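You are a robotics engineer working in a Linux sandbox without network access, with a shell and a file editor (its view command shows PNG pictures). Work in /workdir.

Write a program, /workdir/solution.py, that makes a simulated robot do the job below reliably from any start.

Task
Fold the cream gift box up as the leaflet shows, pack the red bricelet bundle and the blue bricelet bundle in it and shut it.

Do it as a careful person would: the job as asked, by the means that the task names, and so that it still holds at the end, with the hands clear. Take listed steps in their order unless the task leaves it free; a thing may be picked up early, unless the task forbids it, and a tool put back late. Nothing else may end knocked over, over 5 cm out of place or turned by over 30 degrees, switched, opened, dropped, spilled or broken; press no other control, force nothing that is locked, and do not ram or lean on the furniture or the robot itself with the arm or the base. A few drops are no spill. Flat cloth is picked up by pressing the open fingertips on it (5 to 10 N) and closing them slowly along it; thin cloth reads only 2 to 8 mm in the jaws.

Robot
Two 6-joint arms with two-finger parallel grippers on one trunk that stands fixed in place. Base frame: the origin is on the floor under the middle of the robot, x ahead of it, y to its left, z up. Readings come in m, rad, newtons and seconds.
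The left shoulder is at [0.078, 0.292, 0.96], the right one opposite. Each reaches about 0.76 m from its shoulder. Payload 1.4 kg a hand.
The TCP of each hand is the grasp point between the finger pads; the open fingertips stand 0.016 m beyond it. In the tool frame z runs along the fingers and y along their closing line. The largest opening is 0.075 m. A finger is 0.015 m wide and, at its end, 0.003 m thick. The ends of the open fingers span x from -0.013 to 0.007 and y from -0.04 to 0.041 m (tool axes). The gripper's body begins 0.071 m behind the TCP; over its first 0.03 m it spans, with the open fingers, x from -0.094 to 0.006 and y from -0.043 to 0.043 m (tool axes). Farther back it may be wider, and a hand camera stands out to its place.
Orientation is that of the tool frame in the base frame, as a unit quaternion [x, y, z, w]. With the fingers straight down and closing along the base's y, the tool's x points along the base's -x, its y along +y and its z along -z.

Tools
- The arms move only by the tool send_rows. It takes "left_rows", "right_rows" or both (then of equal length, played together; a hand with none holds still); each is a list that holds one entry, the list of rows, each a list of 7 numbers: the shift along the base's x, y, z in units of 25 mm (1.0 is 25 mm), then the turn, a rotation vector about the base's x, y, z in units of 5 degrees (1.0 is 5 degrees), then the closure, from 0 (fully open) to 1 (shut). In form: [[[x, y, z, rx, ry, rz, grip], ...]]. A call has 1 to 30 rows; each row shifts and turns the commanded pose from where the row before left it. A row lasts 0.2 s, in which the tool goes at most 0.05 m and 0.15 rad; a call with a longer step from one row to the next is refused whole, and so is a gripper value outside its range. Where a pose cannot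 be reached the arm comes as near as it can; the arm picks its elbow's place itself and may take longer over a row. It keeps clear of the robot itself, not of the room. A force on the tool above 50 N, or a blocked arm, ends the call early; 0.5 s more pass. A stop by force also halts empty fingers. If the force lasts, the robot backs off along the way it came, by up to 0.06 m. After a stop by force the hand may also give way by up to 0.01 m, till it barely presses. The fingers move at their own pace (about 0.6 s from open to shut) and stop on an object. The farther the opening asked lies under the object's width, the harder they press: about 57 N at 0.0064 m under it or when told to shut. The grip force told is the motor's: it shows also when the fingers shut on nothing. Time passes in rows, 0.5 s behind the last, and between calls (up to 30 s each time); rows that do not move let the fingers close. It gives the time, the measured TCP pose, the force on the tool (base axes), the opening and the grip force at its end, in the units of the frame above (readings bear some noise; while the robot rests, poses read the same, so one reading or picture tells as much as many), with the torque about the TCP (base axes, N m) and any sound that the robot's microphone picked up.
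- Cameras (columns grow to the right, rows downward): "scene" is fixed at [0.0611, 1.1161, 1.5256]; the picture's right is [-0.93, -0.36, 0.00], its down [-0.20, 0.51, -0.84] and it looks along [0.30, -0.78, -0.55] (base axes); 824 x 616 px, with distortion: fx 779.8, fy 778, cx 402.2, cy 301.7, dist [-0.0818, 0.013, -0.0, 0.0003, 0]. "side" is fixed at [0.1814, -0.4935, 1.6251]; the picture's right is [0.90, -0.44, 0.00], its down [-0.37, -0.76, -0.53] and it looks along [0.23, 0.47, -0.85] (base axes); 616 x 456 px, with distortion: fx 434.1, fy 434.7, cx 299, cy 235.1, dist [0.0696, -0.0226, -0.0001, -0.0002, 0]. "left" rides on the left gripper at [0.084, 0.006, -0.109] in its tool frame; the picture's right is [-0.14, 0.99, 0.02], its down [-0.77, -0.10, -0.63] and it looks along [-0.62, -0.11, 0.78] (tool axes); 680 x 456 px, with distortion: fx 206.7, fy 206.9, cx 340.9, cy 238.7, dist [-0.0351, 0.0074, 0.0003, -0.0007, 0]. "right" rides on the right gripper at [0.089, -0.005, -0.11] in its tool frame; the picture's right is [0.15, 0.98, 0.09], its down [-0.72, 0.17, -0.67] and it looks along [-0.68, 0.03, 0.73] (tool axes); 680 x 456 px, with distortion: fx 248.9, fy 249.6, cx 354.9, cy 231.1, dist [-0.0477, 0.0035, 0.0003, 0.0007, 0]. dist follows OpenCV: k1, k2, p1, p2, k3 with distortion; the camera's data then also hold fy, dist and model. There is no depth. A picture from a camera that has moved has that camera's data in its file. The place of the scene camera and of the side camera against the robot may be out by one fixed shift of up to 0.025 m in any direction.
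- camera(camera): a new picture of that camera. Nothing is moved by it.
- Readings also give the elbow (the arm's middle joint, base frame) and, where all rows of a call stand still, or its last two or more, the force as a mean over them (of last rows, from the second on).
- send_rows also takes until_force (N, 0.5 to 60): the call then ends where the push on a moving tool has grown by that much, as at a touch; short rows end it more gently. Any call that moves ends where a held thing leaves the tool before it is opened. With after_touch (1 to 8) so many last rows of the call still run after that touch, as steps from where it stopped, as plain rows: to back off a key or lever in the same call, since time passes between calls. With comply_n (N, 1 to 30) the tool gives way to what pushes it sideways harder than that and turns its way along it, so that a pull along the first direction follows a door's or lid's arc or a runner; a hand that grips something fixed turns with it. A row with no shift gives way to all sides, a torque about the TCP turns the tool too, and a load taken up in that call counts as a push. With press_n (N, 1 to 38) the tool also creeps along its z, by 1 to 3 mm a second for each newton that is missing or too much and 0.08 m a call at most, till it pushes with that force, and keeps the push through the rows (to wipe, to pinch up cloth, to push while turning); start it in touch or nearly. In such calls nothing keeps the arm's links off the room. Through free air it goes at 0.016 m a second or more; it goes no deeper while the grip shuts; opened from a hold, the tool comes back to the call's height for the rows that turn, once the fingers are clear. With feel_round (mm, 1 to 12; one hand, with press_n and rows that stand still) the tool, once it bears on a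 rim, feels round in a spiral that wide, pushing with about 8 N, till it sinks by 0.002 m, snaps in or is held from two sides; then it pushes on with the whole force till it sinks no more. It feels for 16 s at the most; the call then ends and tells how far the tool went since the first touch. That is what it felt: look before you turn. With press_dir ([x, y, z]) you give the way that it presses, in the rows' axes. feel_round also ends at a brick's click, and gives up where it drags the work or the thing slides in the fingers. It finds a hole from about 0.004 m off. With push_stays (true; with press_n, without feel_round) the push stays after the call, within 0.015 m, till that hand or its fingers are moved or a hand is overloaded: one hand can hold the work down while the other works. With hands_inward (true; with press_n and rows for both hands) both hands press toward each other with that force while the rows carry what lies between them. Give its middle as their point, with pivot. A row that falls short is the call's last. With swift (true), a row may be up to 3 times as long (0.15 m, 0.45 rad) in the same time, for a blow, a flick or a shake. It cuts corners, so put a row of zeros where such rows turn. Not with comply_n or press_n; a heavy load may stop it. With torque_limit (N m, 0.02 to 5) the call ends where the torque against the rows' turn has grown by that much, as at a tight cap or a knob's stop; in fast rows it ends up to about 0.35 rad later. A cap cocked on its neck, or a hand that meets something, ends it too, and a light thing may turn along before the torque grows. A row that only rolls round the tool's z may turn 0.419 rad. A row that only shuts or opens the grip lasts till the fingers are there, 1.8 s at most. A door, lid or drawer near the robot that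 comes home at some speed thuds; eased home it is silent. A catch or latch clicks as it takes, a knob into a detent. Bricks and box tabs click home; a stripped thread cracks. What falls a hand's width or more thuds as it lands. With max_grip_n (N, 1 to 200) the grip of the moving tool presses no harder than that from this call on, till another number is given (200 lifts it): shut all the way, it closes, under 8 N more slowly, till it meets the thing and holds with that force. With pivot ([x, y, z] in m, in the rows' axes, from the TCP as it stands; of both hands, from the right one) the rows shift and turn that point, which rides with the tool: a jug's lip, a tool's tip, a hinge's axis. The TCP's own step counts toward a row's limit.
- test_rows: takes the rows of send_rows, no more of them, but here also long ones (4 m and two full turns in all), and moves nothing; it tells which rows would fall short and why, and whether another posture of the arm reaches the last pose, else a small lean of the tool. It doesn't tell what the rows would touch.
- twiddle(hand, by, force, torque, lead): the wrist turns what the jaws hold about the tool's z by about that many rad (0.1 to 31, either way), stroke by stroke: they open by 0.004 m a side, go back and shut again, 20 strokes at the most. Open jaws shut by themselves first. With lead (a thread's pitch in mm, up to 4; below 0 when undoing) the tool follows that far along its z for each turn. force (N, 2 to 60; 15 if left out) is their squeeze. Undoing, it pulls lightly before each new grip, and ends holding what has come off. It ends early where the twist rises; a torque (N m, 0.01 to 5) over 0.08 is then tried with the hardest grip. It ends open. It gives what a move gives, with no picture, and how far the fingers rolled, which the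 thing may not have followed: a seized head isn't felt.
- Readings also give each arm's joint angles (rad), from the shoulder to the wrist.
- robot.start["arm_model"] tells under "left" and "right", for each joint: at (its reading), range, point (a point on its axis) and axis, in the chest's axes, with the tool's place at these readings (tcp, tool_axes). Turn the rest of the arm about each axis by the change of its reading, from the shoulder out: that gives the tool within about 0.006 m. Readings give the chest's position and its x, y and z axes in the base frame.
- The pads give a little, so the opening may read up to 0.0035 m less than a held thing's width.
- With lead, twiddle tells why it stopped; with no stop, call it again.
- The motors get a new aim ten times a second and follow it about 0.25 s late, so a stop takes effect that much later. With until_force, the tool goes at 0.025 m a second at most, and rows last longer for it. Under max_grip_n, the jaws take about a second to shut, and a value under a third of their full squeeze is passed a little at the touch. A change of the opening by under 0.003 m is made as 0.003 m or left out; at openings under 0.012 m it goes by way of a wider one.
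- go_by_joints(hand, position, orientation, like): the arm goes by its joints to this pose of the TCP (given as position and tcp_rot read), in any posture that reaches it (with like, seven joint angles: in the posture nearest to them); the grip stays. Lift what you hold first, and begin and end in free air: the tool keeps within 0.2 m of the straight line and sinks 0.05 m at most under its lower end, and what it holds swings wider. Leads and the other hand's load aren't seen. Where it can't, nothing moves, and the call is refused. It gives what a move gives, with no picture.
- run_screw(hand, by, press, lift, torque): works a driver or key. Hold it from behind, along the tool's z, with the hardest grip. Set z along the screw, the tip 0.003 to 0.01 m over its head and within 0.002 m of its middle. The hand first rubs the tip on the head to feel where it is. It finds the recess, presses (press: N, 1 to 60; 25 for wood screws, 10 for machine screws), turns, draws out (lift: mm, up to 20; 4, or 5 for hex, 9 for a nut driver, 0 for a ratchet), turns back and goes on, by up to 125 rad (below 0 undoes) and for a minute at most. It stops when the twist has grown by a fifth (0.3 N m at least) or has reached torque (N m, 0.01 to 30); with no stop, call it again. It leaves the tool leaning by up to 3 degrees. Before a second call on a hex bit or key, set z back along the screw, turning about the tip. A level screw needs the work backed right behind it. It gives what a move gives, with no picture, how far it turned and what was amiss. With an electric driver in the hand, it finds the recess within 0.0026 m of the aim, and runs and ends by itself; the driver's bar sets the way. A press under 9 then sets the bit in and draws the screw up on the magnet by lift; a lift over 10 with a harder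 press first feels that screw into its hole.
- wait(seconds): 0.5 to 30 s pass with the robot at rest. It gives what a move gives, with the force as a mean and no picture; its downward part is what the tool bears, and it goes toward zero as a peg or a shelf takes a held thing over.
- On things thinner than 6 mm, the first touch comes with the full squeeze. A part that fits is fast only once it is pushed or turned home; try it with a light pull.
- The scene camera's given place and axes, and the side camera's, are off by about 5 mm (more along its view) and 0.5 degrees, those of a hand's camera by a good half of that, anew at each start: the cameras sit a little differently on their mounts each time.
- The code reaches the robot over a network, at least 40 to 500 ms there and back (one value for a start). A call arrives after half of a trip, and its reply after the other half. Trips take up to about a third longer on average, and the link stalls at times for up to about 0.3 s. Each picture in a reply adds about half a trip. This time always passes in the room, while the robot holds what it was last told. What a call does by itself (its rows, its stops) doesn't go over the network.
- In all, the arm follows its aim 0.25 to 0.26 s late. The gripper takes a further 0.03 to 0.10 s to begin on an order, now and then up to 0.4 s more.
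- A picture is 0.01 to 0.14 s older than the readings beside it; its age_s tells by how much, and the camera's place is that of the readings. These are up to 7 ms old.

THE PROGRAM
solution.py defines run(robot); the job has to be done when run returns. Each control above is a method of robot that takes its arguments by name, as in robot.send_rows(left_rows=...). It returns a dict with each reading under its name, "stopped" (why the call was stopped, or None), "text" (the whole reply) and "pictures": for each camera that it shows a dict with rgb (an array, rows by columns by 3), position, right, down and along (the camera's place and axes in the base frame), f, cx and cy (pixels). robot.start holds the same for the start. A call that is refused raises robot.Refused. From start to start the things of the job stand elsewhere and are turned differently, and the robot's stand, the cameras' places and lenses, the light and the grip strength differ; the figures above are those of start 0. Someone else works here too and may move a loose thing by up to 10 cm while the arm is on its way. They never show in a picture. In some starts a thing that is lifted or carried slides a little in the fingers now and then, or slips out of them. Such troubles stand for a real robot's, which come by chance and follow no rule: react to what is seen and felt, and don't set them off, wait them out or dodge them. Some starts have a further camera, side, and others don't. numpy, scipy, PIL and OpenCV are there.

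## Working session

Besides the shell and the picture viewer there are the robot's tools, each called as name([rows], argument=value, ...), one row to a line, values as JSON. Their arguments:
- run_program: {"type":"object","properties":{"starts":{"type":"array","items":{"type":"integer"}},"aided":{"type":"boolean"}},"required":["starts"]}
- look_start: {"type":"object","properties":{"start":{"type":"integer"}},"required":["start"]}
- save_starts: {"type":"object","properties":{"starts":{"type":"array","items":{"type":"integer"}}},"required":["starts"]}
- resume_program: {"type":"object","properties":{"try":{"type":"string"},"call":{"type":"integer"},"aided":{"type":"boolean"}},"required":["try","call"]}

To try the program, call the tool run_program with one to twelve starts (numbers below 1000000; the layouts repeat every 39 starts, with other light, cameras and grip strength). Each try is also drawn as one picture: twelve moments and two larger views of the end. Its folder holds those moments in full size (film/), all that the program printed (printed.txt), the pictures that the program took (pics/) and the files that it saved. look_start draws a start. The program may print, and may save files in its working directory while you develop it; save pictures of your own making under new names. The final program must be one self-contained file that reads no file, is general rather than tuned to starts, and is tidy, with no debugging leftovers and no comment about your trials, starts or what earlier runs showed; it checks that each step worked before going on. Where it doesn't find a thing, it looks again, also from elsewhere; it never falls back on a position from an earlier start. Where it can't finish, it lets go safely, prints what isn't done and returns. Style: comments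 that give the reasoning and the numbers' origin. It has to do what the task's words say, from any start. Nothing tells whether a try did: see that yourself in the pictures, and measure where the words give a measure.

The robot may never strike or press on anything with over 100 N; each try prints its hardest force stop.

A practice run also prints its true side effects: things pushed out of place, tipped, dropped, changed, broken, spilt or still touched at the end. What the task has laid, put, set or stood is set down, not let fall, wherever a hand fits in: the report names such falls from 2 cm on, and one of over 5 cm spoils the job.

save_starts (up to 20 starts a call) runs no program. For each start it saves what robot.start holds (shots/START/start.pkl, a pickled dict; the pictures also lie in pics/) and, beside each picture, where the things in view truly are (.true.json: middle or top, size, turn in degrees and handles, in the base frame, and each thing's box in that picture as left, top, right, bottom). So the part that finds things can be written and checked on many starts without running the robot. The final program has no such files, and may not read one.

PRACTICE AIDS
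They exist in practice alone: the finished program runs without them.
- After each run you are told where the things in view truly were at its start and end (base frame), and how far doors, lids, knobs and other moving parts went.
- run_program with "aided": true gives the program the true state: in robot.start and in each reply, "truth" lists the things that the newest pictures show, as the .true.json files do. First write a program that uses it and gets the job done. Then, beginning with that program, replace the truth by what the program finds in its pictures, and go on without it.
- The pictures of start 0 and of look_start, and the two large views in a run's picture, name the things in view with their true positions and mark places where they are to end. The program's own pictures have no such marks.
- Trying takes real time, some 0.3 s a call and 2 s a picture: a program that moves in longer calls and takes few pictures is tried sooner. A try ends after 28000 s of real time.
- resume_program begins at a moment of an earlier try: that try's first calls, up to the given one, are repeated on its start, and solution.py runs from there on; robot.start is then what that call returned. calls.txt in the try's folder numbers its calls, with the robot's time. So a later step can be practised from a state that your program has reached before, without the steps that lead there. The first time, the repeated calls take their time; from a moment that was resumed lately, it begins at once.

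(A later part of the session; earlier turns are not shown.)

```bash
cd /workdir && cat src/h_job.py
```

```text
# --------------------------------------------------------------------------------------
# The job
# --------------------------------------------------------------------------------------

class Step(NamedTuple):
    name: str
    act: object       # makes the moves
    done: object      # tells, after a look, whether they worked
    creases: list     # the creases to measure in that look, with the angles they may have
    poses: list       # (role, tip, axes): the poses that are hardest to reach
    rests: list       # places that need the table under them
    room: np.ndarray  # places that have to be free of other things
    sure: object      # tells whether the creases' angles are better known by feel than by sight


class Planner:
    """Chooses where the box is to lie for each step: it is too long for any one place to do."""

    SHIFT_COST = 0.4   # sliding the box is worth it for this much less strain

    def __init__(self, bench, steps):
        self.bench, self.steps = bench, steps
        grid = np.array(list(product(span(0.28, 0.56, 0.01), span(-0.32, 0.14, 0.02), span(-30, 30, 5))))
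        self.centres = grid * [1, bench.box.way, 0] + UP * bench.table.height
        self.yaws = grid[:, 2]
        self.costs = [self.cost(step, self.centres, self.yaws) for step in steps]

    def placed(self, points, centres, yaws):
        return centres[..., None, :] + np.array(points) @ self.bench.box.axes_at(yaws).swapaxes(-1, -2)

    def cost(self, step, centres, yaws):
        box, table = self.bench.box, self.bench.table
        turns = box.axes_at(yaws)
        cost = 0.1 * (yaws / 30)**2 + (yaws / 28)**4
        for role, tip, axes in step.poses:
            cost += self.bench.hands[role].hand.strain(centres + turns @ tip, turns @ axes * [1, box.way, 1])
        inside = table.inside[map_cells(self.placed(step.rests, centres, yaws))].min(axis=1)
        free = table.free[map_cells(self.placed(step.room, centres, yaws))].min(axis=1)
        return cost + 4 * np.maximum(0, 1 - inside / 0.03)**2 + 10 * np.maximum(0, 1 - free / 0.02)**2

    def plan(self, first):
        """Centre and yaw for each step from `first` on; None for as long as the box may stay."""
        box = self.bench.box
        centres, yaws = np.vstack([self.centres, box.centre]), np.r_[self.yaws, box.yaw]
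        to_go = [np.zeros(len(yaws))]
        for step, cost in zip(self.steps[first:][::-1], self.costs[first:][::-1]):
            cost = np.r_[cost, self.cost(step, centres[-1:], yaws[-1:])]
            to_go.append(cost + np.minimum(to_go[-1], to_go[-1].min() + self.SHIFT_COST))
        choice, plan = -1, []
        for cost in to_go[:0:-1]:
            if cost[choice] > cost.min() + self.SHIFT_COST:
                choice = cost.argmin()
            plan.append((centres[choice], yaws[choice]))
        return plan


class Job(Bench):
    """The steps of the job, and the moving of box and bundles between them."""

    side_taken = 0  # the side of the tray that holds the first bundle

    def list_steps(self):
        """The leaflet's steps, with the packing put in before the lid is shut."""
        box, folds = self.box, Folds(self)
        flat = edge_stations(box.pattern.outline, 0.015)[0] @ box.pattern.outline
        flat = np.vstack([flat, box.pattern.outline])
        walled = flat.copy()
        tray = flat[:, 1] < folds.lid_start + 0.005
        walled[tray, 0] = np.clip(flat[tray, 0], -box.width / 2 - 0.02, box.width / 2 + 0.02)
        locked = np.maximum(walled, at(-1, -box.depth / 2 - 0.02))
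        middles = [NONE, at(0, folds.lid_start + 0.06)]
        steps = []

        def add(name, act, done, creases, poses, rests, room, sure=lambda: False):
            low = [tip for _, tip, _ in poses if tip[2] < 0.02]
            room = np.vstack([room, *rests, *low])
            steps.append(Step(name, act, done, creases, poses, middles + rests, room, sure))

        def felt(name, times=1):
            return lambda: folds.felt[name] >= times

        def add_panel(name, job, bend, least, room):
            def done():
                # Ears that stay bent far back tell best that their wall has gone far enough over.
                seen = box.folds[job.name] >= least and all(box.folds[ear] < -20 or folds.felt[ear] for ear in job.ears)
                # Card on card is hard to see, so a fold that was felt twice counts as it is.
                return folds.felt[job.name] >= (1 if seen else 2)

            # The hand that holds the blank for a far panel may knock the near one back.
            panels = [job.name, (job.name[0], NEAR)] if job.crease.out[0] > 0 else [job.name]
            add(name, partial(folds.fold_over, job, *bend), done,
                [{panel: span(0, 110, 2)} for panel in panels] + [{ear: span(-60, 30, 5)} for ear in job.ears],
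                [(job.role, job.crease.at(job.height, 0), job.axes), (1 - job.role, job.held, job.holding)],
                [job.held, job.crease.at(job.height + 0.02, 0)], room, felt(job.name, 2))

        for side, name in ((NEAR, "near"), (FAR, "far")):
            # From 135 degrees on the ears lie on the blank and have to be bent back: hence 0.75 N m.
            add_panel(f"the {name} side wall up", folds.wall_job(side), (135, 0.75), 84, flat)
        for side, end in ((FAR, 1), (NEAR, 1), (NEAR, -1), (FAR, -1)):
            ear = "back ear" if end > 0 else "front ear", side
            add(f"a {ear[0]} in", partial(folds.ear, side, end), felt(ear), [{ear: span(-60, 99, 3)}],
                [(TRAY, *folds.ear_pose(side, end, angle)) for angle in (10, 165)] + [(LID, *folds.ear_holder())],
                [], walled, felt(ear))
        wall, floor = folds.front_grips()
        front = [{"front": span(0, 72, 6), "rim": span(0, 72, 8)}, {"front": span(0, 72, 2)}, {"rim": span(0, 72, 3)}]
        at_rim = TRAY, folds.rim, astride(0)
        add("the front wall up", folds.bend_front,
            lambda: box.folds["front"] > 15 and box.folds["rim"] > 40, front,
            [(LID, *wall), (LID, *floor), (TRAY, folds.front.at(2 * box.height + 0.03, 0), astride(-45)),
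             (TRAY, folds.front.at(1.7 * box.height, 90), astride(-5))], [wall[0]], walled)
        add("the inner wall's tabs home", folds.lock_front, lambda: self.rig.clicks >= 2, [],
            [(LID, *floor), at_rim], [folds.rim], walled)
        lid = [{"back": span(0, 30, 3), "lid": span(-21, 12, 3)}, {"flap": span(0, 120, 2)}]
        add("the back wall up", folds.bend_back, felt("back"), lid,
            [at_rim, (LID, at(0, folds.lid_end + box.height + 0.01), astride(45)),
             (LID, at(0, box.depth / 2, box.height + box.depth), astride(45))], [folds.rim], locked)
        # The flap is left springy, at some 65 degrees: its friction is what keeps the lid shut.
        add_panel("the lid's flap in", folds.flap_job(), (95, 0), 48, locked)
        for side, name in ((NEAR, "near"), (FAR, "far")):
            add_panel(f"the lid's {name} wing in", folds.wing_job(side), (135, 0.3), 86, locked)
        for colour in COLOURS:
            add(f"the {colour} bundle packed", partial(self.pack, colour), lambda c=colour: c not in self.bundles, [],
                [(role, at(0.03, 0, 0.06), stance(END[role], END[role] * 10)) for role in (TRAY, LID)], [], locked)
        add("the lid shut", folds.shut, lambda: box.lid_angle > 175,
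            [{"back": span(0, 90, 10), "lid": span(0, 96, 6)}, {"lid": span(0, 96, 1.5)}, {"flap": span(20, 90, 10)}],
            [at_rim, (LID, at(0, folds.lid_end + 0.02), astride(45)),
             (LID, at(0, 0, box.height + 0.07), astride(55)),
             (TRAY, at(0, -box.depth / 2, box.height + 0.1), astride(5))], [folds.rim], locked)
        return steps

    def grips(self, centre, yaw):
        """A place for each hand to press on while it slides the box to this pose."""
        box = self.box
        lid_start = box.depth / 2 + box.height
        places = [at(-0.015, 0.01), at(-0.015, lid_start + 0.06)]
        if max(box.folds.values()) < 5:
            places = [at(x, y) for x in (-0.05, 0, 0.05)
                      for y in span(-lid_start - 0.02, lid_start + box.depth, 0.04)]
        places = np.array(places)
        track = np.array([box.to_base(places), places @ box.axes_at(yaw).T + centre])
        costs = [np.sum(own.hand.strain(track, self.sliding(own.hand))
                        + 20 * (self.table.inside[map_cells(track)] < 0.02), axis=0) for own in self.hands]
        # Side by side, 0.2 m apart, the hands have a good lever and are out of each other's way.
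        apart = ((track[:, None, :, 1] - track[:, :, None, 1]) * box.way).min(axis=0)
        lever = norm(places[None] - places[:, None])
        cost = (costs[0][:, None] + costs[1][None] + (np.maximum(0, 0.12 - apart) / 0.05)**2
                + ((lever - 0.22) / 0.1)**2)
        return places[list(np.unravel_index(cost.argmin(), cost.shape))]

    @staticmethod
    def sliding(hand):
        return stance(hand.outward * 0.5 - AHEAD, hand.outward * 32 - AHEAD * 8)

    def next_stage(self, centre, yaw):
        """Poses for one slide toward a goal that keeps the box on the table and off other things."""
        box, table = self.box, self.table
        corners = box.footprint()
        middle = corners.mean(axis=0)
        here, goal = box.to_base(middle), centre + box.axes_at(yaw) @ middle
        direct = here + (goal - here) * min(1, 0.16 / max(norm(goal - here), 1e-6))
        parts = np.linspace(0, 1, 7)
        best = np.inf, None
        for x, y, share in product(span(-0.08, 0.08, 0.02), span(-0.08, 0.08, 0.02), (1, 0.5, 0)):
            yaws = box.yaw + parts * share * np.clip(yaw - box.yaw, -35, 35)
            middles = here + np.outer(parts, direct + [x, y, 0] - here)
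            track = middles[:, None] + (corners - middle) @ box.axes_at(yaws).swapaxes(1, 2)
            free = table.free[map_cells(track)]
            crowding = np.maximum(0, 0.012 - free).sum(axis=1)
            overhang = np.maximum(0, 0.04 - table.inside[map_cells(middles)])
            cost = (norm(middles[-1] - goal) + np.radians(abs(yaw - yaws[-1])) * 0.25
                    + 20 * (crowding.max() - crowding[0] + overhang.max() - overhang[0]))
            if cost < best[0]:
                best = cost, (middles - box.axes_at(yaws) @ middle, yaws, track.reshape(-1, 3))
        return best[1]

    def slide(self, centres, yaws):
        """Press two fingertips on the card and lead it through these poses."""
        box = self.box
        grips = dict(zip((own.hand for own in self.hands), self.grips(centres[-1], yaws[-1])))
        tracks = {hand: centres + box.axes_at(yaws) @ grip for hand, grip in grips.items()}
        self.rig.deploy({hand: To(track[0] + UP * 0.015, self.sliding(hand), 0.0, over=track[0, 2] + HIGH,
                                  finger=NONE) for hand, track in tracks.items()})
        # The card rubs on the table with about 0.4 of the push.
        self.rig.move({hand: [To(track[0], rows=3), To(push=-UP * 5)]
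                       + [To(place, push=unit(place - before) * 2 - UP * 5, rows=3)
                          for before, place in zip(track, track[1:])] for hand, track in tracks.items()})
        box.centre, box.yaw = centres[-1], yaws[-1]
        self.rig.move({hand: [To(hand.tip, push=NONE, rows=3), To(hand.tip + UP * HIGH)] for hand in tracks})

    def make_ready(self, planner, index):
        """Bring the box to where this step can be done, after moving bundles out of the way."""
        box = self.box
        for rounds in range(12):
            plan = planner.plan(index)
            rooms = [planner.placed(step.room, *pose) for step, pose in zip(planner.steps[index:], plan)]
            centres, yaws, swept = self.next_stage(*plan[0])
            # The fingers slip a little in each slide; after many, near enough has to do.
            there = (norm(centres[-1] - box.centre) < 0.006 + 0.002 * rounds
                     and abs(yaws[-1] - box.yaw) < 2 + rounds / 2)
            needed = np.vstack([rooms[0], swept])
            if not any(self.put_aside(colour, needed, np.vstack(rooms)) for colour in self.bundles):
                if there:
                    return
                self.slide(centres, yaws)
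            self.look()
        raise Setback("the box does not slide to where it is needed")

    @staticmethod
    def gripping(hand, bundle):
        """Strain and axes of the best way to take a bundle across its band from above."""
        best = np.inf, None
        for camera, lean, roll in product((1, -1), span(-28, 28, 7), (-5, 0, 5)):
            # A lean along the bundle leaves the pads flat on its sides; one across it does not.
            axes = stance(bundle.along * camera, bundle.along * lean + np.cross(UP, bundle.along) * roll)
            strain = hand.strain(bundle.centre[None], axes)[0] + (lean / 45)**2 + abs(roll) / 20
            if strain < best[0]:
                best = strain, axes
        return best

    def nudge(self, hand, bundle):
        """Push a bundle that lies too far out or too close in to a better place, and give that place."""
        home = unit(level(hand.arm.shoulder - bundle.centre))
        best = np.inf, None
        for turn, size in zip((0, 90, 180, 270), (BUNDLE_LENGTH, BUNDLE_WIDTH) * 2):
            way = yawed(turn) @ bundle.along
            stroke = bundle.centre + np.outer([-0.03 - size / 2, 0.075 - size / 2], way) + UP * 0.008
            moved = Bundle(bundle.centre + way * 0.075, bundle.along)
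            room = np.minimum(self.table.inside, self.table.free)[map_cells(moved.spine())].min()
            cost = self.gripping(hand, moved)[0] + 20 * (room < 0.04)
            # With the camera to one side, neither it nor the gripper's body comes low in a lean.
            for camera, lean in product((1, -1), span(-30, 45, 15)):
                axes = stance(np.cross(UP, home) * camera, home * lean)
                strain = cost + hand.strain(stroke, axes).max()
                if strain < best[0]:
                    best = strain, (*stroke, axes, moved.centre)
        first, last, axes, place = best[1]
        NOTE("rake", best[0])
        clear = last + unit(first - last) * 0.02
        hand.move(To(first, axes, 0.0, over=first[2] + 0.06, finger=NONE), speed=0.15)
        hand.move(To(last), To(clear), To(clear + UP * 0.07), speed=0.04)
        return place

    def pick(self, colour):
        """Take a bundle, gently. Gives the hand and the bundle as it lay."""
        place, seen = self.bundles[colour].centre, None
        for _ in range(6):
            bundle = self.bundles[colour] = seen or self.look_at_bundle(colour, place)
            place, seen = bundle.centre, None
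            hand = self.nearer_hand(place)
            self.stand_back(but=hand)
            strain, axes = self.gripping(hand, bundle)
            if strain > 1.2 and not self.in_tray(place):
                place = self.nudge(hand, bundle)
                continue
            grip = place + UP * GRIP_HEIGHT
            hand.move(To(grip + UP * 0.07, axes, WIDE, over=grip[2] + HIGH, finger=NONE), To(rows=1), speed=0.15)
            # It may have been moved while the hand was on its way.
            seen = see_bundle(View(self.rig, hand.name), colour, place)
            NOTE("close", *([(seen.centre - place)[:2] * 1000] if seen else []))
            if not seen or norm(seen.centre - place) > 0.007 or abs(seen.along @ bundle.along) < cos(7):
                continue
            hand.move(To(jaws=BUNDLE_WIDTH + 0.016 if self.in_tray(place) else WIDE), To(grip), speed=0.06)
            hand.move(To(jaws=0.0, rows=1), To(rows=8), max_grip_n=GRIP_FORCE)
            NOTE("grip", hand.opening * 1000)
            if self.holds(hand):
                return hand, Bundle(level(hand.tip) + UP * place[2], bundle.along)
            self.let_go(hand)
            seen = None
        raise Setback(f"the {colour} bundle could not be taken")

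    @staticmethod
    def holds(hand):
        return abs(hand.opening - BUNDLE_WIDTH) < 0.008

    def let_go(self, hand):
        hand.move(To(jaws=BUNDLE_WIDTH + 0.008, rows=1), To(rows=3))
        hand.move(To(level(hand.aim) + UP * (self.table.height + HIGH)), speed=0.05, max_grip_n=200)

    def carry(self, colour, hand, bundle, goal):
        """Carry the held bundle as low as the box allows, set it down at the goal and let go."""
        start, axes = hand.aim, hand.axes
        end = goal.centre + UP * GRIP_HEIGHT
        parts = np.linspace(0, 1, 21)
        path = start + np.outer(parts, end - start)
        swing = wrapped(heading(goal.along) - heading(bundle.along), 180)
        swing = min((swing - 180, swing, swing + 180), key=lambda swing: abs(swing) / 1000
                    + hand.strain(path, yawed(parts * swing) @ axes).max())
        # Each place on the way has to clear what is within the bundle's reach of it.
        edges = self.box.to_base(self.box.edges(self.box.frames(self.box.folds))[0][0])
        tops = np.where(norm(level(path[:, None] - edges)) < 0.11, edges[:, 2], self.table.height).max(axis=1)
        path[:, 2] = tops + 0.012 + GRIP_HEIGHT
        way = [To(place, yawed(part * swing) @ axes) for place, part in zip(path, parts)]
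        try:
            hand.move(*way, To(rows=1), speed=0.07)
            hand.move(To(hand.aim + 0.8 * level(end - hand.tip)), To(rows=1))
            NOTE("above", hand.opening * 1000)
            hand.move(To(level(hand.aim) + UP * (end[2] - 0.002)), To(rows=1), speed=0.04)
            NOTE("down", hand.opening * 1000)
            if not self.holds(hand):
                raise Setback("the bundle has slipped out of the fingers")
        except Setback:
            if self.holds(hand):
                self.rig.relax()
                hand.move(To(start, axes, over=path[:, 2].max()), speed=0.05)
            raise
        finally:
            self.bundles[colour] = Bundle(level(hand.tip) + UP * goal.centre[2], goal.along)
            self.let_go(hand)

    def put_aside(self, colour, needed, later):
        """Move a bundle clear of the places needed now and, if it can be, of those needed later.

        Tells whether it was moved.
        """
        def room_beside(places):
            blocked = covered([self.box.to_base(self.box.pattern.outline)])
            blocked[map_cells(places)] = True
            return clearance_map(cv2.morphologyEx(blocked.astype(np.uint8), cv2.MORPH_CLOSE, np.ones((61, 61)),
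                                                  borderType=cv2.BORDER_CONSTANT, borderValue=0) > 0)

        def gap(bundle):
            return norm(level(needed[:, None] - bundle.spine())).min()

        bundle = self.bundles[colour]
        if gap(bundle) > 0.05:
            return False
        hand = self.nearer_hand(bundle.centre)
        others = [other.spine() for name, other in self.bundles.items() if name != colour]
        now = np.minimum.reduce([room_beside(np.vstack([needed, *others])), self.table.inside + 0.02, self.table.free])
        room = 4 * np.minimum(now, 0.065) + np.minimum(np.minimum(now, room_beside(later)), 0.09)
        places = MAP[::3, ::3].reshape(-1, 3) + UP * self.table.height
        reach = norm(level(places - hand.arm.shoulder))
        places = places[(reach > 0.25) & (reach < 0.48) & (places[:, 0] > 0.27) & (places @ hand.outward > 0)]
        best = -np.inf, None
        for along in yawed(np.arange(0, 180, 15)) @ AHEAD:
            merit = (room[map_cells(Bundle(places, along).spine())].min(axis=1)
                     - 0.05 * norm(places - bundle.centre) + 0.003 * abs(along @ bundle.along))
            if merit.max() > best[0]:
                best = merit.max(), Bundle(places[merit.argmax()], along)
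        if gap(best[1]) < gap(bundle) + 0.01:
            return False
        NOTE("aside", best[1].centre[:2] * 1000, gap(best[1]) * 1000)
        self.carry(colour, *self.pick(colour), best[1])
        return True

    def in_tray(self, place):
        return np.all(np.abs(self.box.from_base(place)[:2]) < self.box.pattern.size[:2] / 2)

    def pack(self, colour):
        """Lay a bundle lengthwise in the tray, clear of the side wall where a wing is to go."""
        box = self.box
        hand, bundle = self.pick(colour)
        side = -self.side_taken or (FAR if hand is self.hands[TRAY].hand else NEAR)
        place = at(side * (0.25 * box.width - 0.007), 0.006, CARD)
        self.carry(colour, hand, bundle, Bundle(box.to_base(place), box.axes @ Y))
        seen = self.bundles[colour] = self.look_at_bundle(colour, box.to_base(place))
        # Wings and flap can nudge a bundle by a centimetre; the picture is good to half of that.
        off = np.abs(box.from_base(seen.spine()) - place)
        NOTE("packed", (box.from_base(seen.centre) - place)[:2] * 1000, off[:, 0].max() * 1000)
        if off[:, 0].max() < 0.014 and off[1, 1] < 0.018:
            self.side_taken = side
            del self.bundles[colour]

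    def attempt(self, name, action, tries):
        """Try an action till it tells that it has worked; after each failure, free the hands."""
        for again in range(tries):
            try:
                if action(again):
                    return True
                print(f"{name}: not yet as it should be")
            except (Setback, self.rig.robot.Refused) as trouble:
                print(f"{name}: {trouble}")
                self.rig.free_hands(self.table.height + 0.12 if self.table else 0.95)
        return False

    def check(self, step):
        self.look(*[] if step.sure() else step.creases)
        return step.done()

    def do_step(self, planner, index, again):
        step = planner.steps[index]
        if again and self.check(step):
            return True
        self.make_ready(planner, index)
        step.act()
        return self.check(step)

    def work(self):
        """Do the steps in their order. Gives the names of those that are not done."""
        if not self.attempt("the survey", lambda again: self.survey(), 3):
            return ["all of the job, as the blank and the bundles were not found"]
        planner = Planner(self, self.list_steps())
        steps, index = planner.steps, 0
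        while index < len(steps):
            step = steps[index]
            if not (step.done() or self.attempt(step.name, partial(self.do_step, planner, index), 6)):
                break
            # A step may have undone the one before it.
            index += 1 if index == 0 or steps[index - 1].done() else -1
        return [step.name for step in steps[index:]]


def run(robot):
    job = Job(robot)
    undone = job.work()
    with suppress(Setback, robot.Refused):
        job.stand_back()
    print("Not done: " + "; ".join(undone) if undone else "The box is folded, packed and shut.")
```

```bash
cd /workdir && cat src/a_head.py src/c_box.py; cat dev/x2.py dev/wrap.py mk.sh; ls runs | tail -12
```

```text
"""Fold the cream gift box, pack the two bricelet bundles in it and shut it."""
import re
from contextlib import suppress
from functools import partial
from itertools import product
from typing import NamedTuple

import cv2
import numpy as np
from scipy.spatial.transform import Rotation

AHEAD, LEFT, UP = np.eye(3)
NONE = np.zeros(3)


class Setback(Exception):
    """A step did not go as meant; it may be tried again after a new look."""


# --------------------------------------------------------------------------------------
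# Geometry. Lengths are in metres, forces in newtons, angles in degrees unless noted.
# --------------------------------------------------------------------------------------

def sin(degrees):
    return np.sin(np.radians(degrees))


def cos(degrees):
    return np.cos(np.radians(degrees))


def norm(vectors):
    return np.linalg.norm(vectors, axis=-1)


def unit(vectors):
    return vectors / np.maximum(norm(vectors), 1e-12)[..., None]


def dot(a, b):
    return np.sum(a * b, axis=-1)


def level(vector):
    return vector * (1 - UP)


def heading(vector):
    return np.degrees(np.arctan2(vector[1], vector[0]))


def wrapped(degrees, period=360):
    return (degrees + period / 2) % period - period / 2


def from_rotvec(radians):
    return Rotation.from_rotvec(radians).as_matrix()


def to_rotvec(matrix):
    return Rotation.from_matrix(matrix).as_rotvec()


def yawed(degrees):
    return from_rotvec(np.multiply.outer(np.radians(degrees), UP))


def tipped(lean):
    """The turn that leans the vertical along `lean`, by that vector's length in degrees."""
    return from_rotvec(np.radians(np.cross(UP, lean)))


def stance(camera, lean=NONE):
    """Tool axes with the fingers down, the camera on the side `camera`, the wrist leaning."""
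    x = unit(level(camera))
    return tipped(lean) @ np.column_stack([x, np.cross(x, UP), -UP])


def span(first, last, step):
    """Even steps from first to last, both included, of at most `step`."""
    return np.linspace(first, last, int(np.ceil(abs(last - first) / step)) + 1)


def fit(residuals, guess, spread, noise, start=None, rounds=3):
    """Robust least squares, held to `guess` within `spread`; gives values and covariance."""
    values = np.array(guess if start is None else start, float)
    spread = np.asarray(spread, float)
    for _ in range(rounds):
        misses = residuals(values)
        slopes = np.array([(residuals(values + nudge) - misses) / nudge.sum()
                           for nudge in np.diag(spread * 1e-3)])
        weighted = slopes / (noise**2 + misses**2 / 4)
        covariance = np.linalg.inv(weighted @ slopes.T + np.diag(spread**-2))
        values = values - covariance @ (weighted @ misses + (values - guess) / spread**2)
    return values, covariance


# --------------------------------------------------------------------------------------
# The box
# --------------------------------------------------------------------------------------

NEAR, FAR = -1, 1
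CARD = 0.003    # thickness of the card
RIM = 0.0068    # the strip between the front wall and the inner wall


class Panel(NamedTuple):
    parent: object
    hinge: np.ndarray      # a point on its crease, in the flat blank
    out: np.ndarray        # from the crease into the panel
    corners: np.ndarray


class Pattern:
    """The die cut of the blank for a width, depth and height.

    Box frame: the origin is under the middle of the floor, y points to the lid, x along the
    front wall. The allowances, in mm, are read off rectified pictures of the flat blank.
    """

    def __init__(self, width, depth, height):
        self.size = np.array([width, depth, height])
        w, d, h = self.size * [500, 500, 1000]
        ear = d - 3.2
        front_ear, back_ear = -ear - 0.72 * w, ear + h + 6
        rim, inner = -d - h, -d - h - RIM * 1000
        end = inner - h + 2
        lid, flap, wing = d + h, 3 * d + h - 10, w - 4.4
        wing_edge = wing + h - 8.5
        wall_cut = [(w + h, -ear), (w + h, ear)]
        front_ear_cut = [(w + 4, front_ear), (w + h - 13, front_ear),
                         (w + h - 2, front_ear + 20), (w + h - 2, -ear)]
        back_ear_cut = [(w + h - 2, ear), (w + h - 2, back_ear - 20),
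                        (w + h - 13, back_ear), (w + 4, back_ear)]
        inner_cut = [(w - 4.5, end), (w - 2, inner)]
        wing_cut = [(wing, lid), ((wing + wing_edge) / 2, lid + 17), (wing_edge, lid + h),
                    (wing_edge, flap - 21), (wing, flap - 7)]
        flap_cut = [(wing - 3, flap), (wing - 16, flap + h - 9)]
        tab_cut = [(0.34 * w, end), (0.35 * w, end - 3), (0.75 * w, end - 3), (0.76 * w, end)]

        def metres(points):
            return np.c_[np.array(points) / 1000, np.full(len(points), CARD / 2)]

        def whole(half):
            return metres(half + [(-x, y) for x, y in half[::-1]])

        def across(parent, y, half):
            return Panel(parent, metres([(0, y)])[0], LEFT * np.sign(y), whole(half))

        self.outline = whole(tab_cut + inner_cut + [(w - 2, rim), (w + 4, rim)] + front_ear_cut
                             + wall_cut + back_ear_cut + wing_cut + [(wing, flap)] + flap_cut)
        self.panels = {
            "floor": Panel(None, NONE, LEFT, whole([(w, -d), (w, d)])),
            "front": across("floor", -d, [(w - 2, rim), (w - 2, -d)]),
            "rim": across("front", rim, [(w - 2, inner), (w - 2, rim)]),
            "inner": across("rim", inner, inner_cut),
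            "back": across("floor", d, [(w - 2, d), (w - 2, lid)]),
            "lid": across("back", lid, [(wing, lid), (wing, flap)]),
            "flap": across("lid", flap, flap_cut)}
        for side in (NEAR, FAR):
            flip = np.array([side, 1, 1])
            for name, parent, hinge, out, corners in (
                    ("wall", "floor", (w, 0), AHEAD, [(w, -ear)] + wall_cut + [(w, ear)]),
                    ("front ear", ("wall", side), (w, -ear), -LEFT, [(w + 4, -ear)] + front_ear_cut),
                    ("back ear", ("wall", side), (w, ear), LEFT, back_ear_cut + [(w + 4, ear)]),
                    ("wing", "lid", (wing, lid), AHEAD, wing_cut)):
                self.panels[name, side] = Panel(
                    parent, metres([hinge])[0] * flip, out * flip, (metres(corners) * flip)[::side])


def edge_stations(corners, step=0.006):
    """Weights that give evenly spread points on a polygon's longer sides, and their directions."""
    points, directions = [], []
    ends = np.eye(len(corners))
    for first, second in zip(ends, np.roll(ends, -1, axis=0)):
        length = norm((second - first) @ corners)
        count = int(length / step) - 1
        for part in np.arange(1, count + 1) / (count + 1) if count > 0 else ():
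            points.append(first + (second - first) * part)
            directions.append((second - first) / length)
    return np.array(points), np.array(directions)


class Box:
    """Where the box lies, and how far each crease is folded.

    The blank is symmetric, so x may always point away from the robot: with the lid to the
    robot's right (`way` is -1) the box frame is the mirror image of the one with it to the left.
    """

    def __init__(self, pattern, centre, yaw):
        self.pattern, self.centre = pattern, centre
        self.width, self.depth, self.height = pattern.size
        self.way = 1 if cos(yaw) > 0 else -1
        self.yaw = wrapped(yaw, 180)
        self.folds = dict.fromkeys(pattern.panels, 0.0)
        self.stations = {name: [weights @ panel.corners for weights in edge_stations(panel.corners, 0.008)]
                         for name, panel in pattern.panels.items()}

    def axes_at(self, yaw):
        return yawed(yaw) * [1, self.way, 1]

    @property
    def axes(self):
        return self.axes_at(self.yaw)

    @property
    def lid_angle(self):
        """0 while the lid lies open on the table, 180 when it is shut."""
        return self.folds["back"] + self.folds["lid"]

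    def to_base(self, points):
        return points @ self.axes.T + self.centre

    def from_base(self, points):
        return (points - self.centre) @ self.axes

    def frames(self, folds):
        """Turn and shift of each panel from the flat; any fold may be an array of angles."""
        frames = {None: (np.eye(3)[None], NONE[None, None])}
        for name, panel in self.pattern.panels.items():
            turn, shift = frames[panel.parent]
            own = tipped(np.outer(folds[name], panel.out)) @ turn
            frames[name] = own, shift + panel.hinge[None] @ (turn - own)
        del frames[None]
        return frames

    def edges(self, frames):
        """Points on all edges and creases, and their directions, in the box frame."""
        count = max(len(turn) for turn, _ in frames.values())
        stack = np.zeros((count, 1, 1))
        points = [stack + self.stations[name][0] @ turn + shift for name, (turn, shift) in frames.items()]
        directions = [stack + self.stations[name][1] @ turn for name, (turn, _) in frames.items()]
        return np.hstack(points), np.hstack(directions)

    def footprint(self):
        """Points on the table under the box's edges, in the box frame."""
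        return level(self.edges(self.frames(self.folds))[0][0, ::2])

    def in_sight(self, frames, points, eye):
        """Which of these points no panel hides from the eye."""
        seen = np.ones(points.shape[:-1], bool)
        for name, (turn, shift) in frames.items():
            corners = self.pattern.panels[name].corners
            flat, flat_eye = ((place - shift) @ turn.swapaxes(1, 2) - UP * CARD / 2
                              for place in (points, eye))
            behind = flat[..., 2] * np.sign(flat_eye[..., 2]) < -0.8 * CARD
            flat, ray = flat[behind], (flat_eye - flat)[behind]
            crossing = flat - ray * flat[:, 2:] / ray[:, 2:]
            inward = np.cross(UP, np.roll(corners, -1, axis=0) - corners)
            seen[behind] &= np.any(crossing @ inward.T < dot(corners, inward), axis=1)
        return seen


class BoxHand:
    """A hand, led in the frame of the box."""

    def __init__(self, hand, box):
        self.hand, self.box = hand, box

    @property
    def tip(self):
        return self.box.from_base(self.hand.tip)

    @property
    def aim(self):
        return self.box.from_base(self.hand.aim)

    def to_base(self, point):
        box = self.box
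        converters = dict(tip=box.to_base, axes=lambda axes: box.axes @ axes * [1, box.way, 1],
                          push=box.axes.dot, finger=box.axes.dot, twist=lambda twist: twist * box.way,
                          over=lambda height: height + box.centre[2])
        return point._replace(**{field: convert(getattr(point, field))
                                 for field, convert in converters.items() if getattr(point, field) is not None})

    def move(self, *way, **options):
        self.hand.move(*map(self.to_base, way), **options)


import copy
USE_TRUTH=False; RESUME=None; LAST=99; TRIES=4
TR=open('trace.txt','w'); SEEN={}; LOOKS=[]; J=None
_print=print
def print(*a,**k):
    _print(*a,**k)
    if 'file' not in k: _print('  >>',*a,file=TR,flush=True)
def ints(v): return ','.join(str(int(round(x))) for x in np.ravel(v))
def tname(k):
    if isinstance(k,tuple): return ('left ' if k[1]*J.box.way<0 else 'right ')+{'wall':'side','wing':'lid wing'}.get(k[0],k[0])
    return {'front':'front wall','rim':'wall top','inner':'inner wall','back':'back wall','flap':'lid flap'}.get(k,k)
def short(k): return (('n' if k[1]<0 else 'f')+{'wall':'W','wing':'G','front ear':'FE','back ear':'BE'}[k[0]]) if isinstance(k,tuple) else k
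def tfolds(): return {k:SPY.T[tname(k)]['now'] for k in J.box.folds if tname(k) in SPY.T}
def mine(p): return J.g[0]+yawed(J.g[1])@(np.array(p)-J.g[2])
def tpose():
    b=SPY.T['box']; return mine([*b['centre'][:2],J.g[2][2]]),J.box.yaw+wrapped(b['yaw']+J.g[1]-J.box.yaw,180)
def NOTE(tag,*vals):
    t=f'#{SPY.n} {tag} '+' '.join(ints(v) if np.ndim(v) else v if isinstance(v,str) else f'{v:.3g}' for v in vals)
    if SPY.T and J.g:
        f={k:v for k,v in tfolds().items() if abs(v-SEEN.get(k,0))>2}; SEEN.update(f); c,y=tpose()
        t+=' | '+' '.join(f'{short(k)}={v:.0f}' for k,v in f.items())+f" | d{ints(J.box.from_base(c)[:2]*1000)},{y-J.box.yaw:.0f}"+(f" t{SPY.T['box']['tilt']}" if SPY.T['box']['tilt'] else '')
    if tag!='look': t+=' | '+' '.join(ints(h.tip*1000) for h in J.hands)
    print(t,file=TR,flush=True)
class DevJob(Job):
    def look(s,*creases):
        b=s.box; rec=dict(n=SPY.n,centre=b.centre,yaw=b.yaw,folds=dict(b.folds),creases=creases); q=0; V=None
        try: V=Job.look(s,*creases); q=s.clarity
        except Setback:
            if not(USE_TRUTH and SPY.T): raise
        finally:
            LOOKS.append(rec); ks=dict.fromkeys(k for c in creases for k in c)
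            NOTE('look',f'q{q:.2f}',[*b.centre[:2]*1000,b.yaw],*[f'{short(k)}~{b.folds[k]:.0f}' for k in ks])
            if SPY.T: rec.update(tf=tfolds(),tp=tpose())
        if USE_TRUTH and SPY.T:
            b.folds.update(tfolds()); c,y=tpose()
            if norm(c-b.centre)>.005 or abs(y-b.yaw)>2: b.centre,b.yaw=c,y
        return V
    def survey(s):
        if RESUME:
            robot=SPY; fs=[pickle.load(open(f'/workdir/runs/{RESUME}/{f}','rb')) for f in os.listdir(f'/workdir/runs/{RESUME}') if f.startswith('state')]
            d=min(fs,key=lambda d:abs(d['time']-robot.start['time'])); SPY.n=d['n']; s.first=d['index']; SPY.T={**d['T'],**SPY.T} if SPY.T else {}
            restore(s,d); return True
        s.first=0; s.g=None; Job.survey(s); b=s.box
        if SPY.T:
            t=SPY.T['box']; v=np.subtract(SPY.T['lid']['centre'],t['centre']); s.g=(b.centre.copy(),wrapped(b.yaw-heading(v)+90,180),np.array([*t['centre'][:2],t['foot_top_z'][0]]))
            NOTE('survey',b.pattern.size*1000,np.array(t['size'][:2])*1000,*[min(([*(mine(t['centre'])-x.centre)[:2]*1000,wrapped(t['yaw']+J.g[1]-heading(x.along),180)] for t in SPY.B),key=norm) for x in s.bundles.values()])
        return True
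    def list_steps(s):
        S=Job.list_steps(s); F=S[0].act.func.__self__
        for x in S[:s.first]:
            for c in x.creases[:1]: F.felt[list(c)[0]]=1
        return [x._replace(done=lambda:True) if i<s.first else x for i,x in enumerate(S)]
    def do_step(s,P,i,again):
        if i>=LAST or again>=TRIES: raise SystemExit(f'STOP at {i}')
        if not again:
            pickle.dump(dict(snapshot(s),time=s.rig.reply['time'],n=SPY.n,index=i,T=SPY.T),open(f'state{i}.pkl','wb'))
            print(f'== {i} {P.steps[i].name} #{SPY.n}',file=TR)
        return Job.do_step(s,P,i,again)
def main(robot):
    global J
    J=DevJob(robot); J.g=None
    try: u=J.work(); J.stand_back(); SEEN.clear(); NOTE('end'); print('UNDONE',u[0]) if u else print('ALL DONE')
    except SystemExit as e: print(e)
    finally: pickle.dump(LOOKS,open('looks.pkl','wb'))
import pickle, traceback, sys, os, time as _time
class Spy:
    """dev: logs every call"""
    def __init__(s,robot): s.r=robot; s.start=robot.start; s.Refused=robot.Refused; s.log=[('start',{},s.slim(robot.start))]; s.n=0; s.T={}; s.fresh=set(); s.note(robot.start)
    def slim(s,r): return {**r,'pictures':{k:{a:b for a,b in v.items() if a!='rgb'} for k,v in (r.get('pictures') or {}).items()}}
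    def note(s,r):
        if r.get('truth'): s.fresh=set(); s.B=[]
        for t in r.get('truth',[]):
            if 'bundle' in t['name']: s.B.append(t); continue
            if 'cream gift box' not in t['name']: continue
            k=t['name'].replace('cream gift box','').strip() or 'box'; s.T[k]=t; s.fresh.add(k)
    def __getattr__(s,name):
        def call(**kw):
            r=getattr(s.r,name)(**kw); s.n+=1; s.log.append((name,kw,s.slim(r))); s.note(r)
            if 'short by' in r['text']: print('   !!',[l[:6]+l[60:] for l in r['text'].split('\n') if 'short by' in l])
            if r.get('heard'): print('   HEARD',s.n,r['heard'])
            return r
        return call
def run(robot):
    global SPY
    SPY=Spy(robot)
    try: main(SPY)
    except Exception: print(traceback.format_exc(limit=-4)[-900:])
    finally: pickle.dump(SPY.log,open('log.pkl','wb'))
def snapshot(J):
    b=J.box
    return dict(hands=[{k:tuple(v) if k=='sent' else v for k,v in vars(h).items() if k not in('rig','arm')} for h in J.rig.hands],fixed=J.rig.fixed_cameras,clicks=J.rig.clicks,size=b.pattern.size,box={k:getattr(b,k) for k in('centre','yaw','way','folds')},table=vars(J.table),bundles={k:tuple(v) for k,v in J.bundles.items()},g=J.g,clarity=J.clarity)
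def restore(J,d):
    for h,x in zip(J.rig.hands,d['hands']): vars(h).update(x); h.sent=Pose(*h.sent[:2],h.jaws)
    J.rig.fixed_cameras,J.rig.clicks,J.g=d['fixed'],d['clicks'],d['g']
    J.box=Box(Pattern(*d['size']),NONE,0); vars(J.box).update(d['box']); J.hands=[BoxHand(h,J.box) for h in J.rig.hands[::-J.box.way]]
    J.clarity=d.get('clarity',.35); J.table=Table.__new__(Table); vars(J.table).update(d['table']); J.bundles={k:Bundle(*v) for k,v in d['bundles'].items()}
cat src/[a-y]_*.py dev/wrap.py dev/$1.py > solution.py && python3 tmp/lint.py
089_start7
090_start19
090_start24
090_start3
090_start37
090_start4
090_start7
091_start7
092_start24
092_start3
092_start37
092_start7
```

```bash
cd /workdir && sed -n '1,60p' runs/092_start3/trace.txt | cut -c1-170
```

```text
#69 survey 152,182,49 154,183 3,2,-1 1,-4,1 |  | d0,0,0 | 207,-266,173 -58,461,207
== 0 the near side wall up #69
#69 aside 436,592 92.2 |  | d0,0,0 | 207,-266,173 -58,461,207
#74 close 1,1 |  | d0,0,0 | 78,-369,207 121,420,74
#76 grip 48.6 |  | d0,0,0 | 78,-369,207 119,419,1
#78 above 48.6 |  | d0,0,0 | 78,-369,207 47,652,14
#79 down 48.6 |  | d0,0,0 | 78,-369,207 46,651,2
#87 look q0.35 282,-41,-9 |  | d0,-3,-0
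#97 look q0.37 344,63,-6 |  | d0,0,-1
#107 look q0.36 377,113,-5 |  | d0,-3,-0
#117 look q0.34 385,124,-4 |  | d-1,-3,0
  >>    !! ['right ow 1 (row 1: the arm would meet the other arm; short by 0.003 m and 0.0 rad)']
#134 fix resume | nW=14 | d-1,-3,0 | -115,-13,14 30,21,-10
  >>    !! ['right ow 1 (row 1: the arm would meet the other arm; short by 0.003 m and 0.0 rad)']
#136 fix resume |  | d-1,-3,0 | -115,-13,14 30,21,-10
  >>    !! ['right ow 1 (row 1: the arm would meet the other arm; short by 0.003 m and 0.0 rad)']
#139 fix resume |  | d-1,-3,0 | -115,-13,14 30,21,-10
  >>    !! ['right ow 1 (row 1: the arm would meet the other arm; short by 0.003 m and 0.0 rad)']
#143 fix resume |  | d-1,-3,0 | -115,-13,14 30,21,-10
  >>    !! ['right ow 2 (row 2: the arm would meet the other arm; short by 0.003 m and 0.0 rad)']
#146 fix resume |  | d-1,-3,0 | -115,-13,14 30,21,-10
  >>    !! ['right ow 2 (row 2: the arm would meet the other arm; short by 0.003 m and 0.0 rad)']
#149 fix resume |  | d-1,-3,0 | -115,-13,14 30,21,-10
  >>    !! ['right ow 1 (row 1: the arm would meet the other arm; short by 0.003 m and 0.0 rad)']
#151 fix resume |  | d-1,-3,0 | -115,-13,14 30,21,-10
  >>    !! ['right ow 1 (row 1: the arm would meet the other arm; short by 0.003 m and 0.0 rad)']
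#156 fix resume |  | d-1,-3,0 | -115,-13,14 30,21,-10
#159 scoop 0.846 19.7 19.7 17.2 |  | d-1,-3,0 | -115,-13,14 30,21,-10
#186 scoop 0.897 16.5 13.3 16.4 | nW=4 | d0,-3,0 | -118,-12,5 32,22,-8
  >> the near side wall up: stopped in row 17 (right hand): the force on the tool passed its limit at 50 N (the readings are from after the stop); the commanded pose is n
  >>    !! ["right ow 4 (row 4: the arm can't take that pose from this posture; short by 0.005 m and 0.0 rad)"]
  >>    !! ['left hw 4 (row 4: the arm would meet the other arm; short by 0.004 m and 0.0 rad)', 'right ow 4 (row 4: joint 4 at its end (1 is at the shoulder); short by 0
  >>    !! ['left hw 1 (row 1: the arm would meet the other arm; short by 0.038 m and 0.0 rad)', 'right ow 1 (row 1: joint 4 at its end (1 is at the shoulder); short by 0
#216 fix step 40.3 | nW=0 | d2,-3,0 | -123,-102,104 34,95,80
#217 fix step 20 |  | d2,-3,0 | -123,-102,104 33,112,81
#224 look q0.37 388,123,-4 nW~0 nFE~0 nBE~0 |  | d-1,-2,-0
  >>    !! ['right ow 1 (row 1: the arm would meet the other arm; short by 0.003 m and 0.0 rad)']
#240 fix resume | nW=12 | d0,-2,-0 | -116,-17,13 31,24,-11
  >>    !! ['right ow 1 (row 1: the arm would meet the other arm; short by 0.003 m and 0.0 rad)']
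#242 fix resume |  | d0,-2,-0 | -116,-17,13 31,24,-11
  >>    !! ['right ow 1 (row 1: the arm would meet the other arm; short by 0.003 m and 0.0 rad)']
#249 fix resume |  | d0,-2,-0 | -115,-17,13 31,25,-11
  >>    !! ['right ow 1 (row 1: the arm would meet the other arm; short by 0.003 m and 0.0 rad)']
#251 fix resume |  | d0,-2,-0 | -115,-17,13 31,25,-11
  >>    !! ['right ow 2 (row 2: the arm would meet the other arm; short by 0.003 m and 0.0 rad)']
#253 fix resume |  | d0,-2,-0 | -115,-17,13 31,25,-11
  >>    !! ['right ow 2 (row 2: the arm would meet the other arm; short by 0.003 m and 0.0 rad)']
#256 fix resume |  | d0,-2,-0 | -115,-17,13 31,25,-11
  >>    !! ['right ow 2 (row 2: the arm would meet the other arm; short by 0.003 m and 0.0 rad)']
#258 fix resume |  | d0,-2,-0 | -115,-17,13 31,25,-11
  >>    !! ['right ow 2 (row 2: the arm would meet the other arm; short by 0.003 m and 0.0 rad)']
#261 fix resume |  | d0,-2,-0 | -115,-17,13 31,25,-11
#263 scoop 0.84 17.4 17.4 17.2 |  | d0,-2,-0 | -115,-17,13 31,25,-11
#290 scoop 0.898 16.1 12.7 16.4 | nW=3 | d0,-2,-0 | -118,-16,5 34,25,-8
  >> the near side wall up: stopped in row 17 (right hand): the force on the tool passed its limit at 50 N (the readings are from after the stop); the commanded pose is n
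  >>    !! ['right ow 5 (row 5: joint 4 at its end (1 is at the shoulder); short by 0.005 m and 0.0 rad)']
  >>    !! ['right ow 6 (row 6: joint 4 at its end (1 is at the shoulder); short by 0.01 m and 0.0 rad)']
  >>    !! ['left hw 1 (row 1: the arm would meet the other arm; short by 0.023 m and 0.0 rad)', 'right ow 1 (row 1: joint 4 at its end (1 is at the shoulder); short by 0
#320 fix step 22.5 | nW=0 | d10,-1,2 | -126,-105,92 36,100,98
#321 fix step 30.4 |  | d10,-1,2 | -126,-105,92 35,117,100
```

```bash
cd /workdir && grep -n "twist\|== " runs/092_start24/trace.txt | cut -c1-170 | head -30; sed -n '/== 14/,$p' runs/092_start24/trace.txt | cut -c1-170 | grep -v " bend " | head -40
```

```text
2:== 0 the near side wall up #69
14:== 1 the far side wall up #157
27:== 2 a back ear in #258
28:#264 twist  | fW=90 fBE=152 | d4,1,1 | 61,58,25 -4,220,-5
30:== 3 a back ear in #273
31:#279 twist  | nW=90 nBE=165 | d1,1,0 | -61,47,27 -3,221,-5
33:== 4 a front ear in #288
35:#305 twist  | nFE=165 | d-1,1,0 | -61,-43,25 -2,219,-5
37:== 5 a front ear in #314
38:#320 twist  | fFE=162 | d0,2,1 | 63,-47,27 1,220,-4
40:== 6 the front wall up #329
45:== 7 the inner wall's tabs home #354
65:== 8 the back wall up #389
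72:== 9 the lid's flap in #407
75:== 10 the lid's near wing in #426
89:== 11 the lid's far wing in #528
97:== 12 the red bundle packed #605
104:== 13 the blue bundle packed #627
111:== 14 the lid shut #651
== 14 the lid shut #651
#661 up  | back=6 flap=69 | d2,-1,-1 | -12,-95,43 -7,95,187
#662 lid  |  | d2,-1,-1 | -12,-95,43 -11,-12,121
#663 straddle  |  | d2,-1,-1 | -7,-99,146 -11,-12,121
#678 in  |  | d2,-1,-1 | -9,-75,51 -3,90,36
#680 roll  |  | d2,-1,-1 | -8,-68,45 -3,90,36
#681 free  |  | d2,-2,-1 | -11,-19,48 -7,130,32
#683 pressed  |  | d2,-2,-1 | -10,-20,47 -7,130,32
#685 left  |  | d2,-2,-1 | -10,-24,247 1,227,136
#692 look q0.54 397,-35,-1 back~0 lid~6 flap~60 |  | d1,3,-0
  >> the lid shut: not yet as it should be
#699 look q0.54 398,-34,-1 back~0 lid~4 flap~70 |  | d0,1,-0
#709 up  | rim=80 flap=72 | d2,-1,-0 | -11,-96,43 -8,94,186
#710 lid  |  | d2,-1,-0 | -11,-96,43 -12,-12,120
#711 straddle  |  | d2,-1,-0 | -8,-99,147 -12,-12,120
#726 in  |  | d2,-1,-0 | -8,-74,52 -4,91,36
#728 roll  |  | d2,-1,-0 | -9,-68,45 -4,91,36
#729 free  |  | d2,-2,-0 | -10,-20,48 -8,129,32
#733 pressed  |  | d2,-2,-0 | -12,-23,43 -10,129,32
#735 left  |  | d2,-2,-0 | -12,-30,243 2,229,137
#738 fix step 8.67 |  | d2,-2,-0 | -1,-203,148 -1,201,145
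#743 look q0.53 399,-39,-2 back~0 lid~6 flap~70 |  | d2,1,1
  >> the lid shut: not yet as it should be
#750 look q0.53 398,-38,-2 back~0 lid~4 flap~70 |  | d2,0,0
#760 up  | flap=74 | d2,-1,-1 | -12,-93,45 -8,93,187
#761 lid  |  | d2,-1,-1 | -12,-93,45 -13,-13,120
#762 straddle  |  | d2,-1,-1 | -10,-98,143 -12,-13,121
#776 in  |  | d2,-1,-1 | -10,-75,54 -7,89,36
#778 roll  |  | d2,-1,-1 | -10,-66,47 -7,89,36
#779 free  |  | d2,-1,-1 | -11,-19,46 -9,128,32
#780 pressed  |  | d2,-1,-1 | -11,-19,46 -9,128,32
#782 left  |  | d2,-1,-1 | -13,-22,243 1,229,139
#789 look q0.54 400,-42,-2 back~0 lid~6 flap~70 |  | d1,2,-1
  >> the lid shut: not yet as it should be
#796 look q0.54 400,-42,-2 back~0 lid~6 flap~70 |  | d1,2,-0
#806 up  |  | d2,-1,-0 | -12,-93,44 -9,92,187
#807 lid  |  | d2,-1,-0 | -12,-93,44 -14,-13,119
#808 straddle  |  | d2,-1,-0 | -12,-97,142 -14,-13,119
#822 in  |  | d2,-1,-0 | -11,-76,53 -4,90,36
#824 roll  |  | d2,-1,-0 | -10,-65,48 -4,90,36
```

```bash
cd /workdir && cat tmp/lv2.py; python3 tmp/lv2.py 092_start24 651 662 | cut -c1-200; sed -n '/== 8/,/== 10/p' runs/092_start24/trace.txt | cut -c1-170; grep -A3 "== 14" runs/092_start7/trace.txt runs/092_start37/trace.txt runs/092_start3/trace.txt| cut -c1-170
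```

```text
# per-call log in the TRUE start box frame: python3 tmp/lv2.py run a b
import sys,pickle,glob
exec(open('/workdir/tmp/off.py').read())
run=sys.argv[1]; a,b=int(sys.argv[2]),int(sys.argv[3])
L=pickle.load(open(f'/workdir/runs/{run}/log.pkl','rb'))
S=sorted((pickle.load(open(f,'rb')) for f in glob.glob(f'/workdir/runs/{run}/state*.pkl')),key=lambda d:d['n']); d=S[0]
n0=d['n'] if L[0][2]['time']>1 else 0
class R: start=L[0][2]
rig=Rig(R)
for h,x in zip(rig.hands,d['hands']): vars(h).update(x)
g=d['g']; mine=lambda p:g[0]+yawed(g[1])@(np.array(p)-g[2]); way=d['box']['way']; T={}; last={}; ref=None
I=lambda v:','.join(str(int(round(x))) for x in np.ravel(v))
for i,(name,kw,r) in enumerate(L):
    n=i+n0
    for t in r.get('truth',[]):
        if 'cream gift box' in t['name']: T[t['name'][15:] or 'box']=t
    if not a<=n<=b or name=='camera': continue
    rig.reply=r; c=mine([*T['box']['centre'][:2],g[2][2]]); y=wrapped(T['box']['yaw']+g[1],180); A=yawed(y)*[1,way,1]
    if ref is None: ref=c,y,A
    s=f"#{n} t{r['time']:.0f} box {I((c-ref[0])[:2]@ref[2][:2,:2]*1000)},{y-ref[1]:.0f}"+(f" t{T['box']['tilt']}" if T['box']['tilt'] else '')
    for h in rig.hands[::-way]:
        tcp,ax=h.corrected(*h.reading()); w=h.opening
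        s+=f" |{h.name[0]} "+' '.join(I((tcp+ax@[0,f*w/2,FINGERTIP]-c)@A*1000) for f in((-1,1) if w>.012 else (0,)))+f" w{w*1000:.0f} F{I(np.array(r[h.name+'_wrist_force'])@A)}"
    f={k:t['now'] for k,t in T.items() if 'now' in t and abs(t['now']-last.get(k,0))>1.5}; last.update(f)
    print(s,'|',' '.join(f"{''.join(w[0] for w in k.split())}={v:.0f}" for k,v in f.items()),r.get('stopped') or '')
#652 t1290 box 0,0,0 |r -3,-207,144 w0 F3,2,1 |l -11,358,12 w0 F1,1,1 | llw=100 lf=55 lbe=92 rlw=100 rbe=86 ls=90 rs=90 lfe=90 fw=89 wt=80 iw=98 rfe=90 
#653 t1292 box 0,0,0 |r -9,-107,71 -9,-77,71 w30 F-3,-3,2 |l -11,358,12 w0 F1,0,2 |  
#654 t1295 box 0,-3,0 |r -9,-88,32 w9 F-2,0,1 |l -11,361,12 w0 F0,-1,2 |  
#655 t1297 box 0,-3,0 |r -9,-105,31 -9,-75,31 w30 F1,0,1 |l -11,361,12 w0 F0,-1,2 |  
#656 t1299 box 0,-3,0 |r -11,-93,64 w0 F0,1,2 |l -11,361,12 w0 F0,-1,2 |  
#657 t1302 box 0,-3,0 |r -13,-95,43 w0 F-2,0,10 |l -11,361,12 w0 F0,0,3 |  
#658 t1308 box 0,-3,0 |r -13,-94,43 w0 F-2,0,11 |l -9,242,175 w0 F-4,-2,-1 | l=5 bw=42 
#659 t1312 box 0,-3,0 |r -13,-95,43 w0 F-1,0,11 |l -6,355,14 w0 F-5,-4,3 | l=-2 bw=2 
#660 t1319 box 1,-4,-1 |r -13,-94,43 w0 F-1,0,11 |l -11,132,182 w0 F-3,1,-2 | lf=69 bw=6 
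#661 t1320 box 1,-4,-1 |r -13,-94,43 w0 F-1,-1,11 |l -11,96,187 w0 F-7,1,-2 |  
#662 t1325 box 1,-4,-1 |r -13,-94,43 w0 F-2,0,11 |l -13,-11,121 w0 F-1,3,2 |  
== 8 the back wall up #389
#392 tilt 8.6 |  | d2,-4,1 t6 | -9,-95,19 -8,370,12
#394 under  | back=3 lid=3 | d3,-5,-0 t1 | -10,-94,16 -8,324,12
#395 pinch 2.1 | back=8 lid=8 flap=28 | d2,-2,-0 t1 | -10,-91,16 -6,313,63
#396 arc  | rim=82 inner=98 back=82 flap=-47 fBE=89 | d2,4,1 t4 | -9,-86,16 -6,97,239
#397 arc  | back=5 lid=-0 flap=41 fBE=86 | d3,4,-0 t1 | -9,-88,16 -8,326,28
#407 look q0.47 449,-128,2 back~3 lid~6 flap~16 | back=9 flap=18 | d1,3,-0
== 9 the lid's flap in #407
#417 pressed 99.2 0.753 | flap=100 | d1,4,-0 t8 | -7,193,-7 1,307,23
#426 look q0.49 450,-129,3 flap~54 | flap=56 | d0,4,1
== 10 the lid's near wing in #426
runs/092_start7/trace.txt:== 14 the lid shut #547
runs/092_start7/trace.txt-#557 up  | back=81 lid=8 | d3,-7,-1 | -10,-97,46 -6,94,187
runs/092_start7/trace.txt-#558 lid  | back=90 lid=50 | d3,-7,-1 | -10,-97,46 -9,-14,131
runs/092_start7/trace.txt-#559 straddle  | lid=54 | d3,-8,-1 | -8,-99,143 -8,-14,130
--
runs/092_start37/trace.txt:== 14 the lid shut #769
runs/092_start37/trace.txt-#779 up  | back=76 lid=9 | d2,-18,-1 t1 | -23,-108,18 -5,91,173
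runs/092_start37/trace.txt-#780 lid  | back=91 lid=48 | d7,-18,-4 t10 | -23,-109,18 -9,-3,114
runs/092_start37/trace.txt-#781 straddle  | flap=63 | d5,-28,-3 | -7,-95,142 -9,-5,115
--
runs/092_start3/trace.txt:== 14 the lid shut #960
runs/092_start3/trace.txt-#970 up  | inner=98 back=82 lid=9 | d4,-6,-1 | -11,-90,48 -6,93,179
runs/092_start3/trace.txt-#971 lid  | back=90 lid=52 | d4,-6,-1 | -11,-90,48 -9,-13,122
runs/092_start3/trace.txt-#972 straddle  |  | d4,-6,-1 | -10,-95,144 -8,-13,121
```

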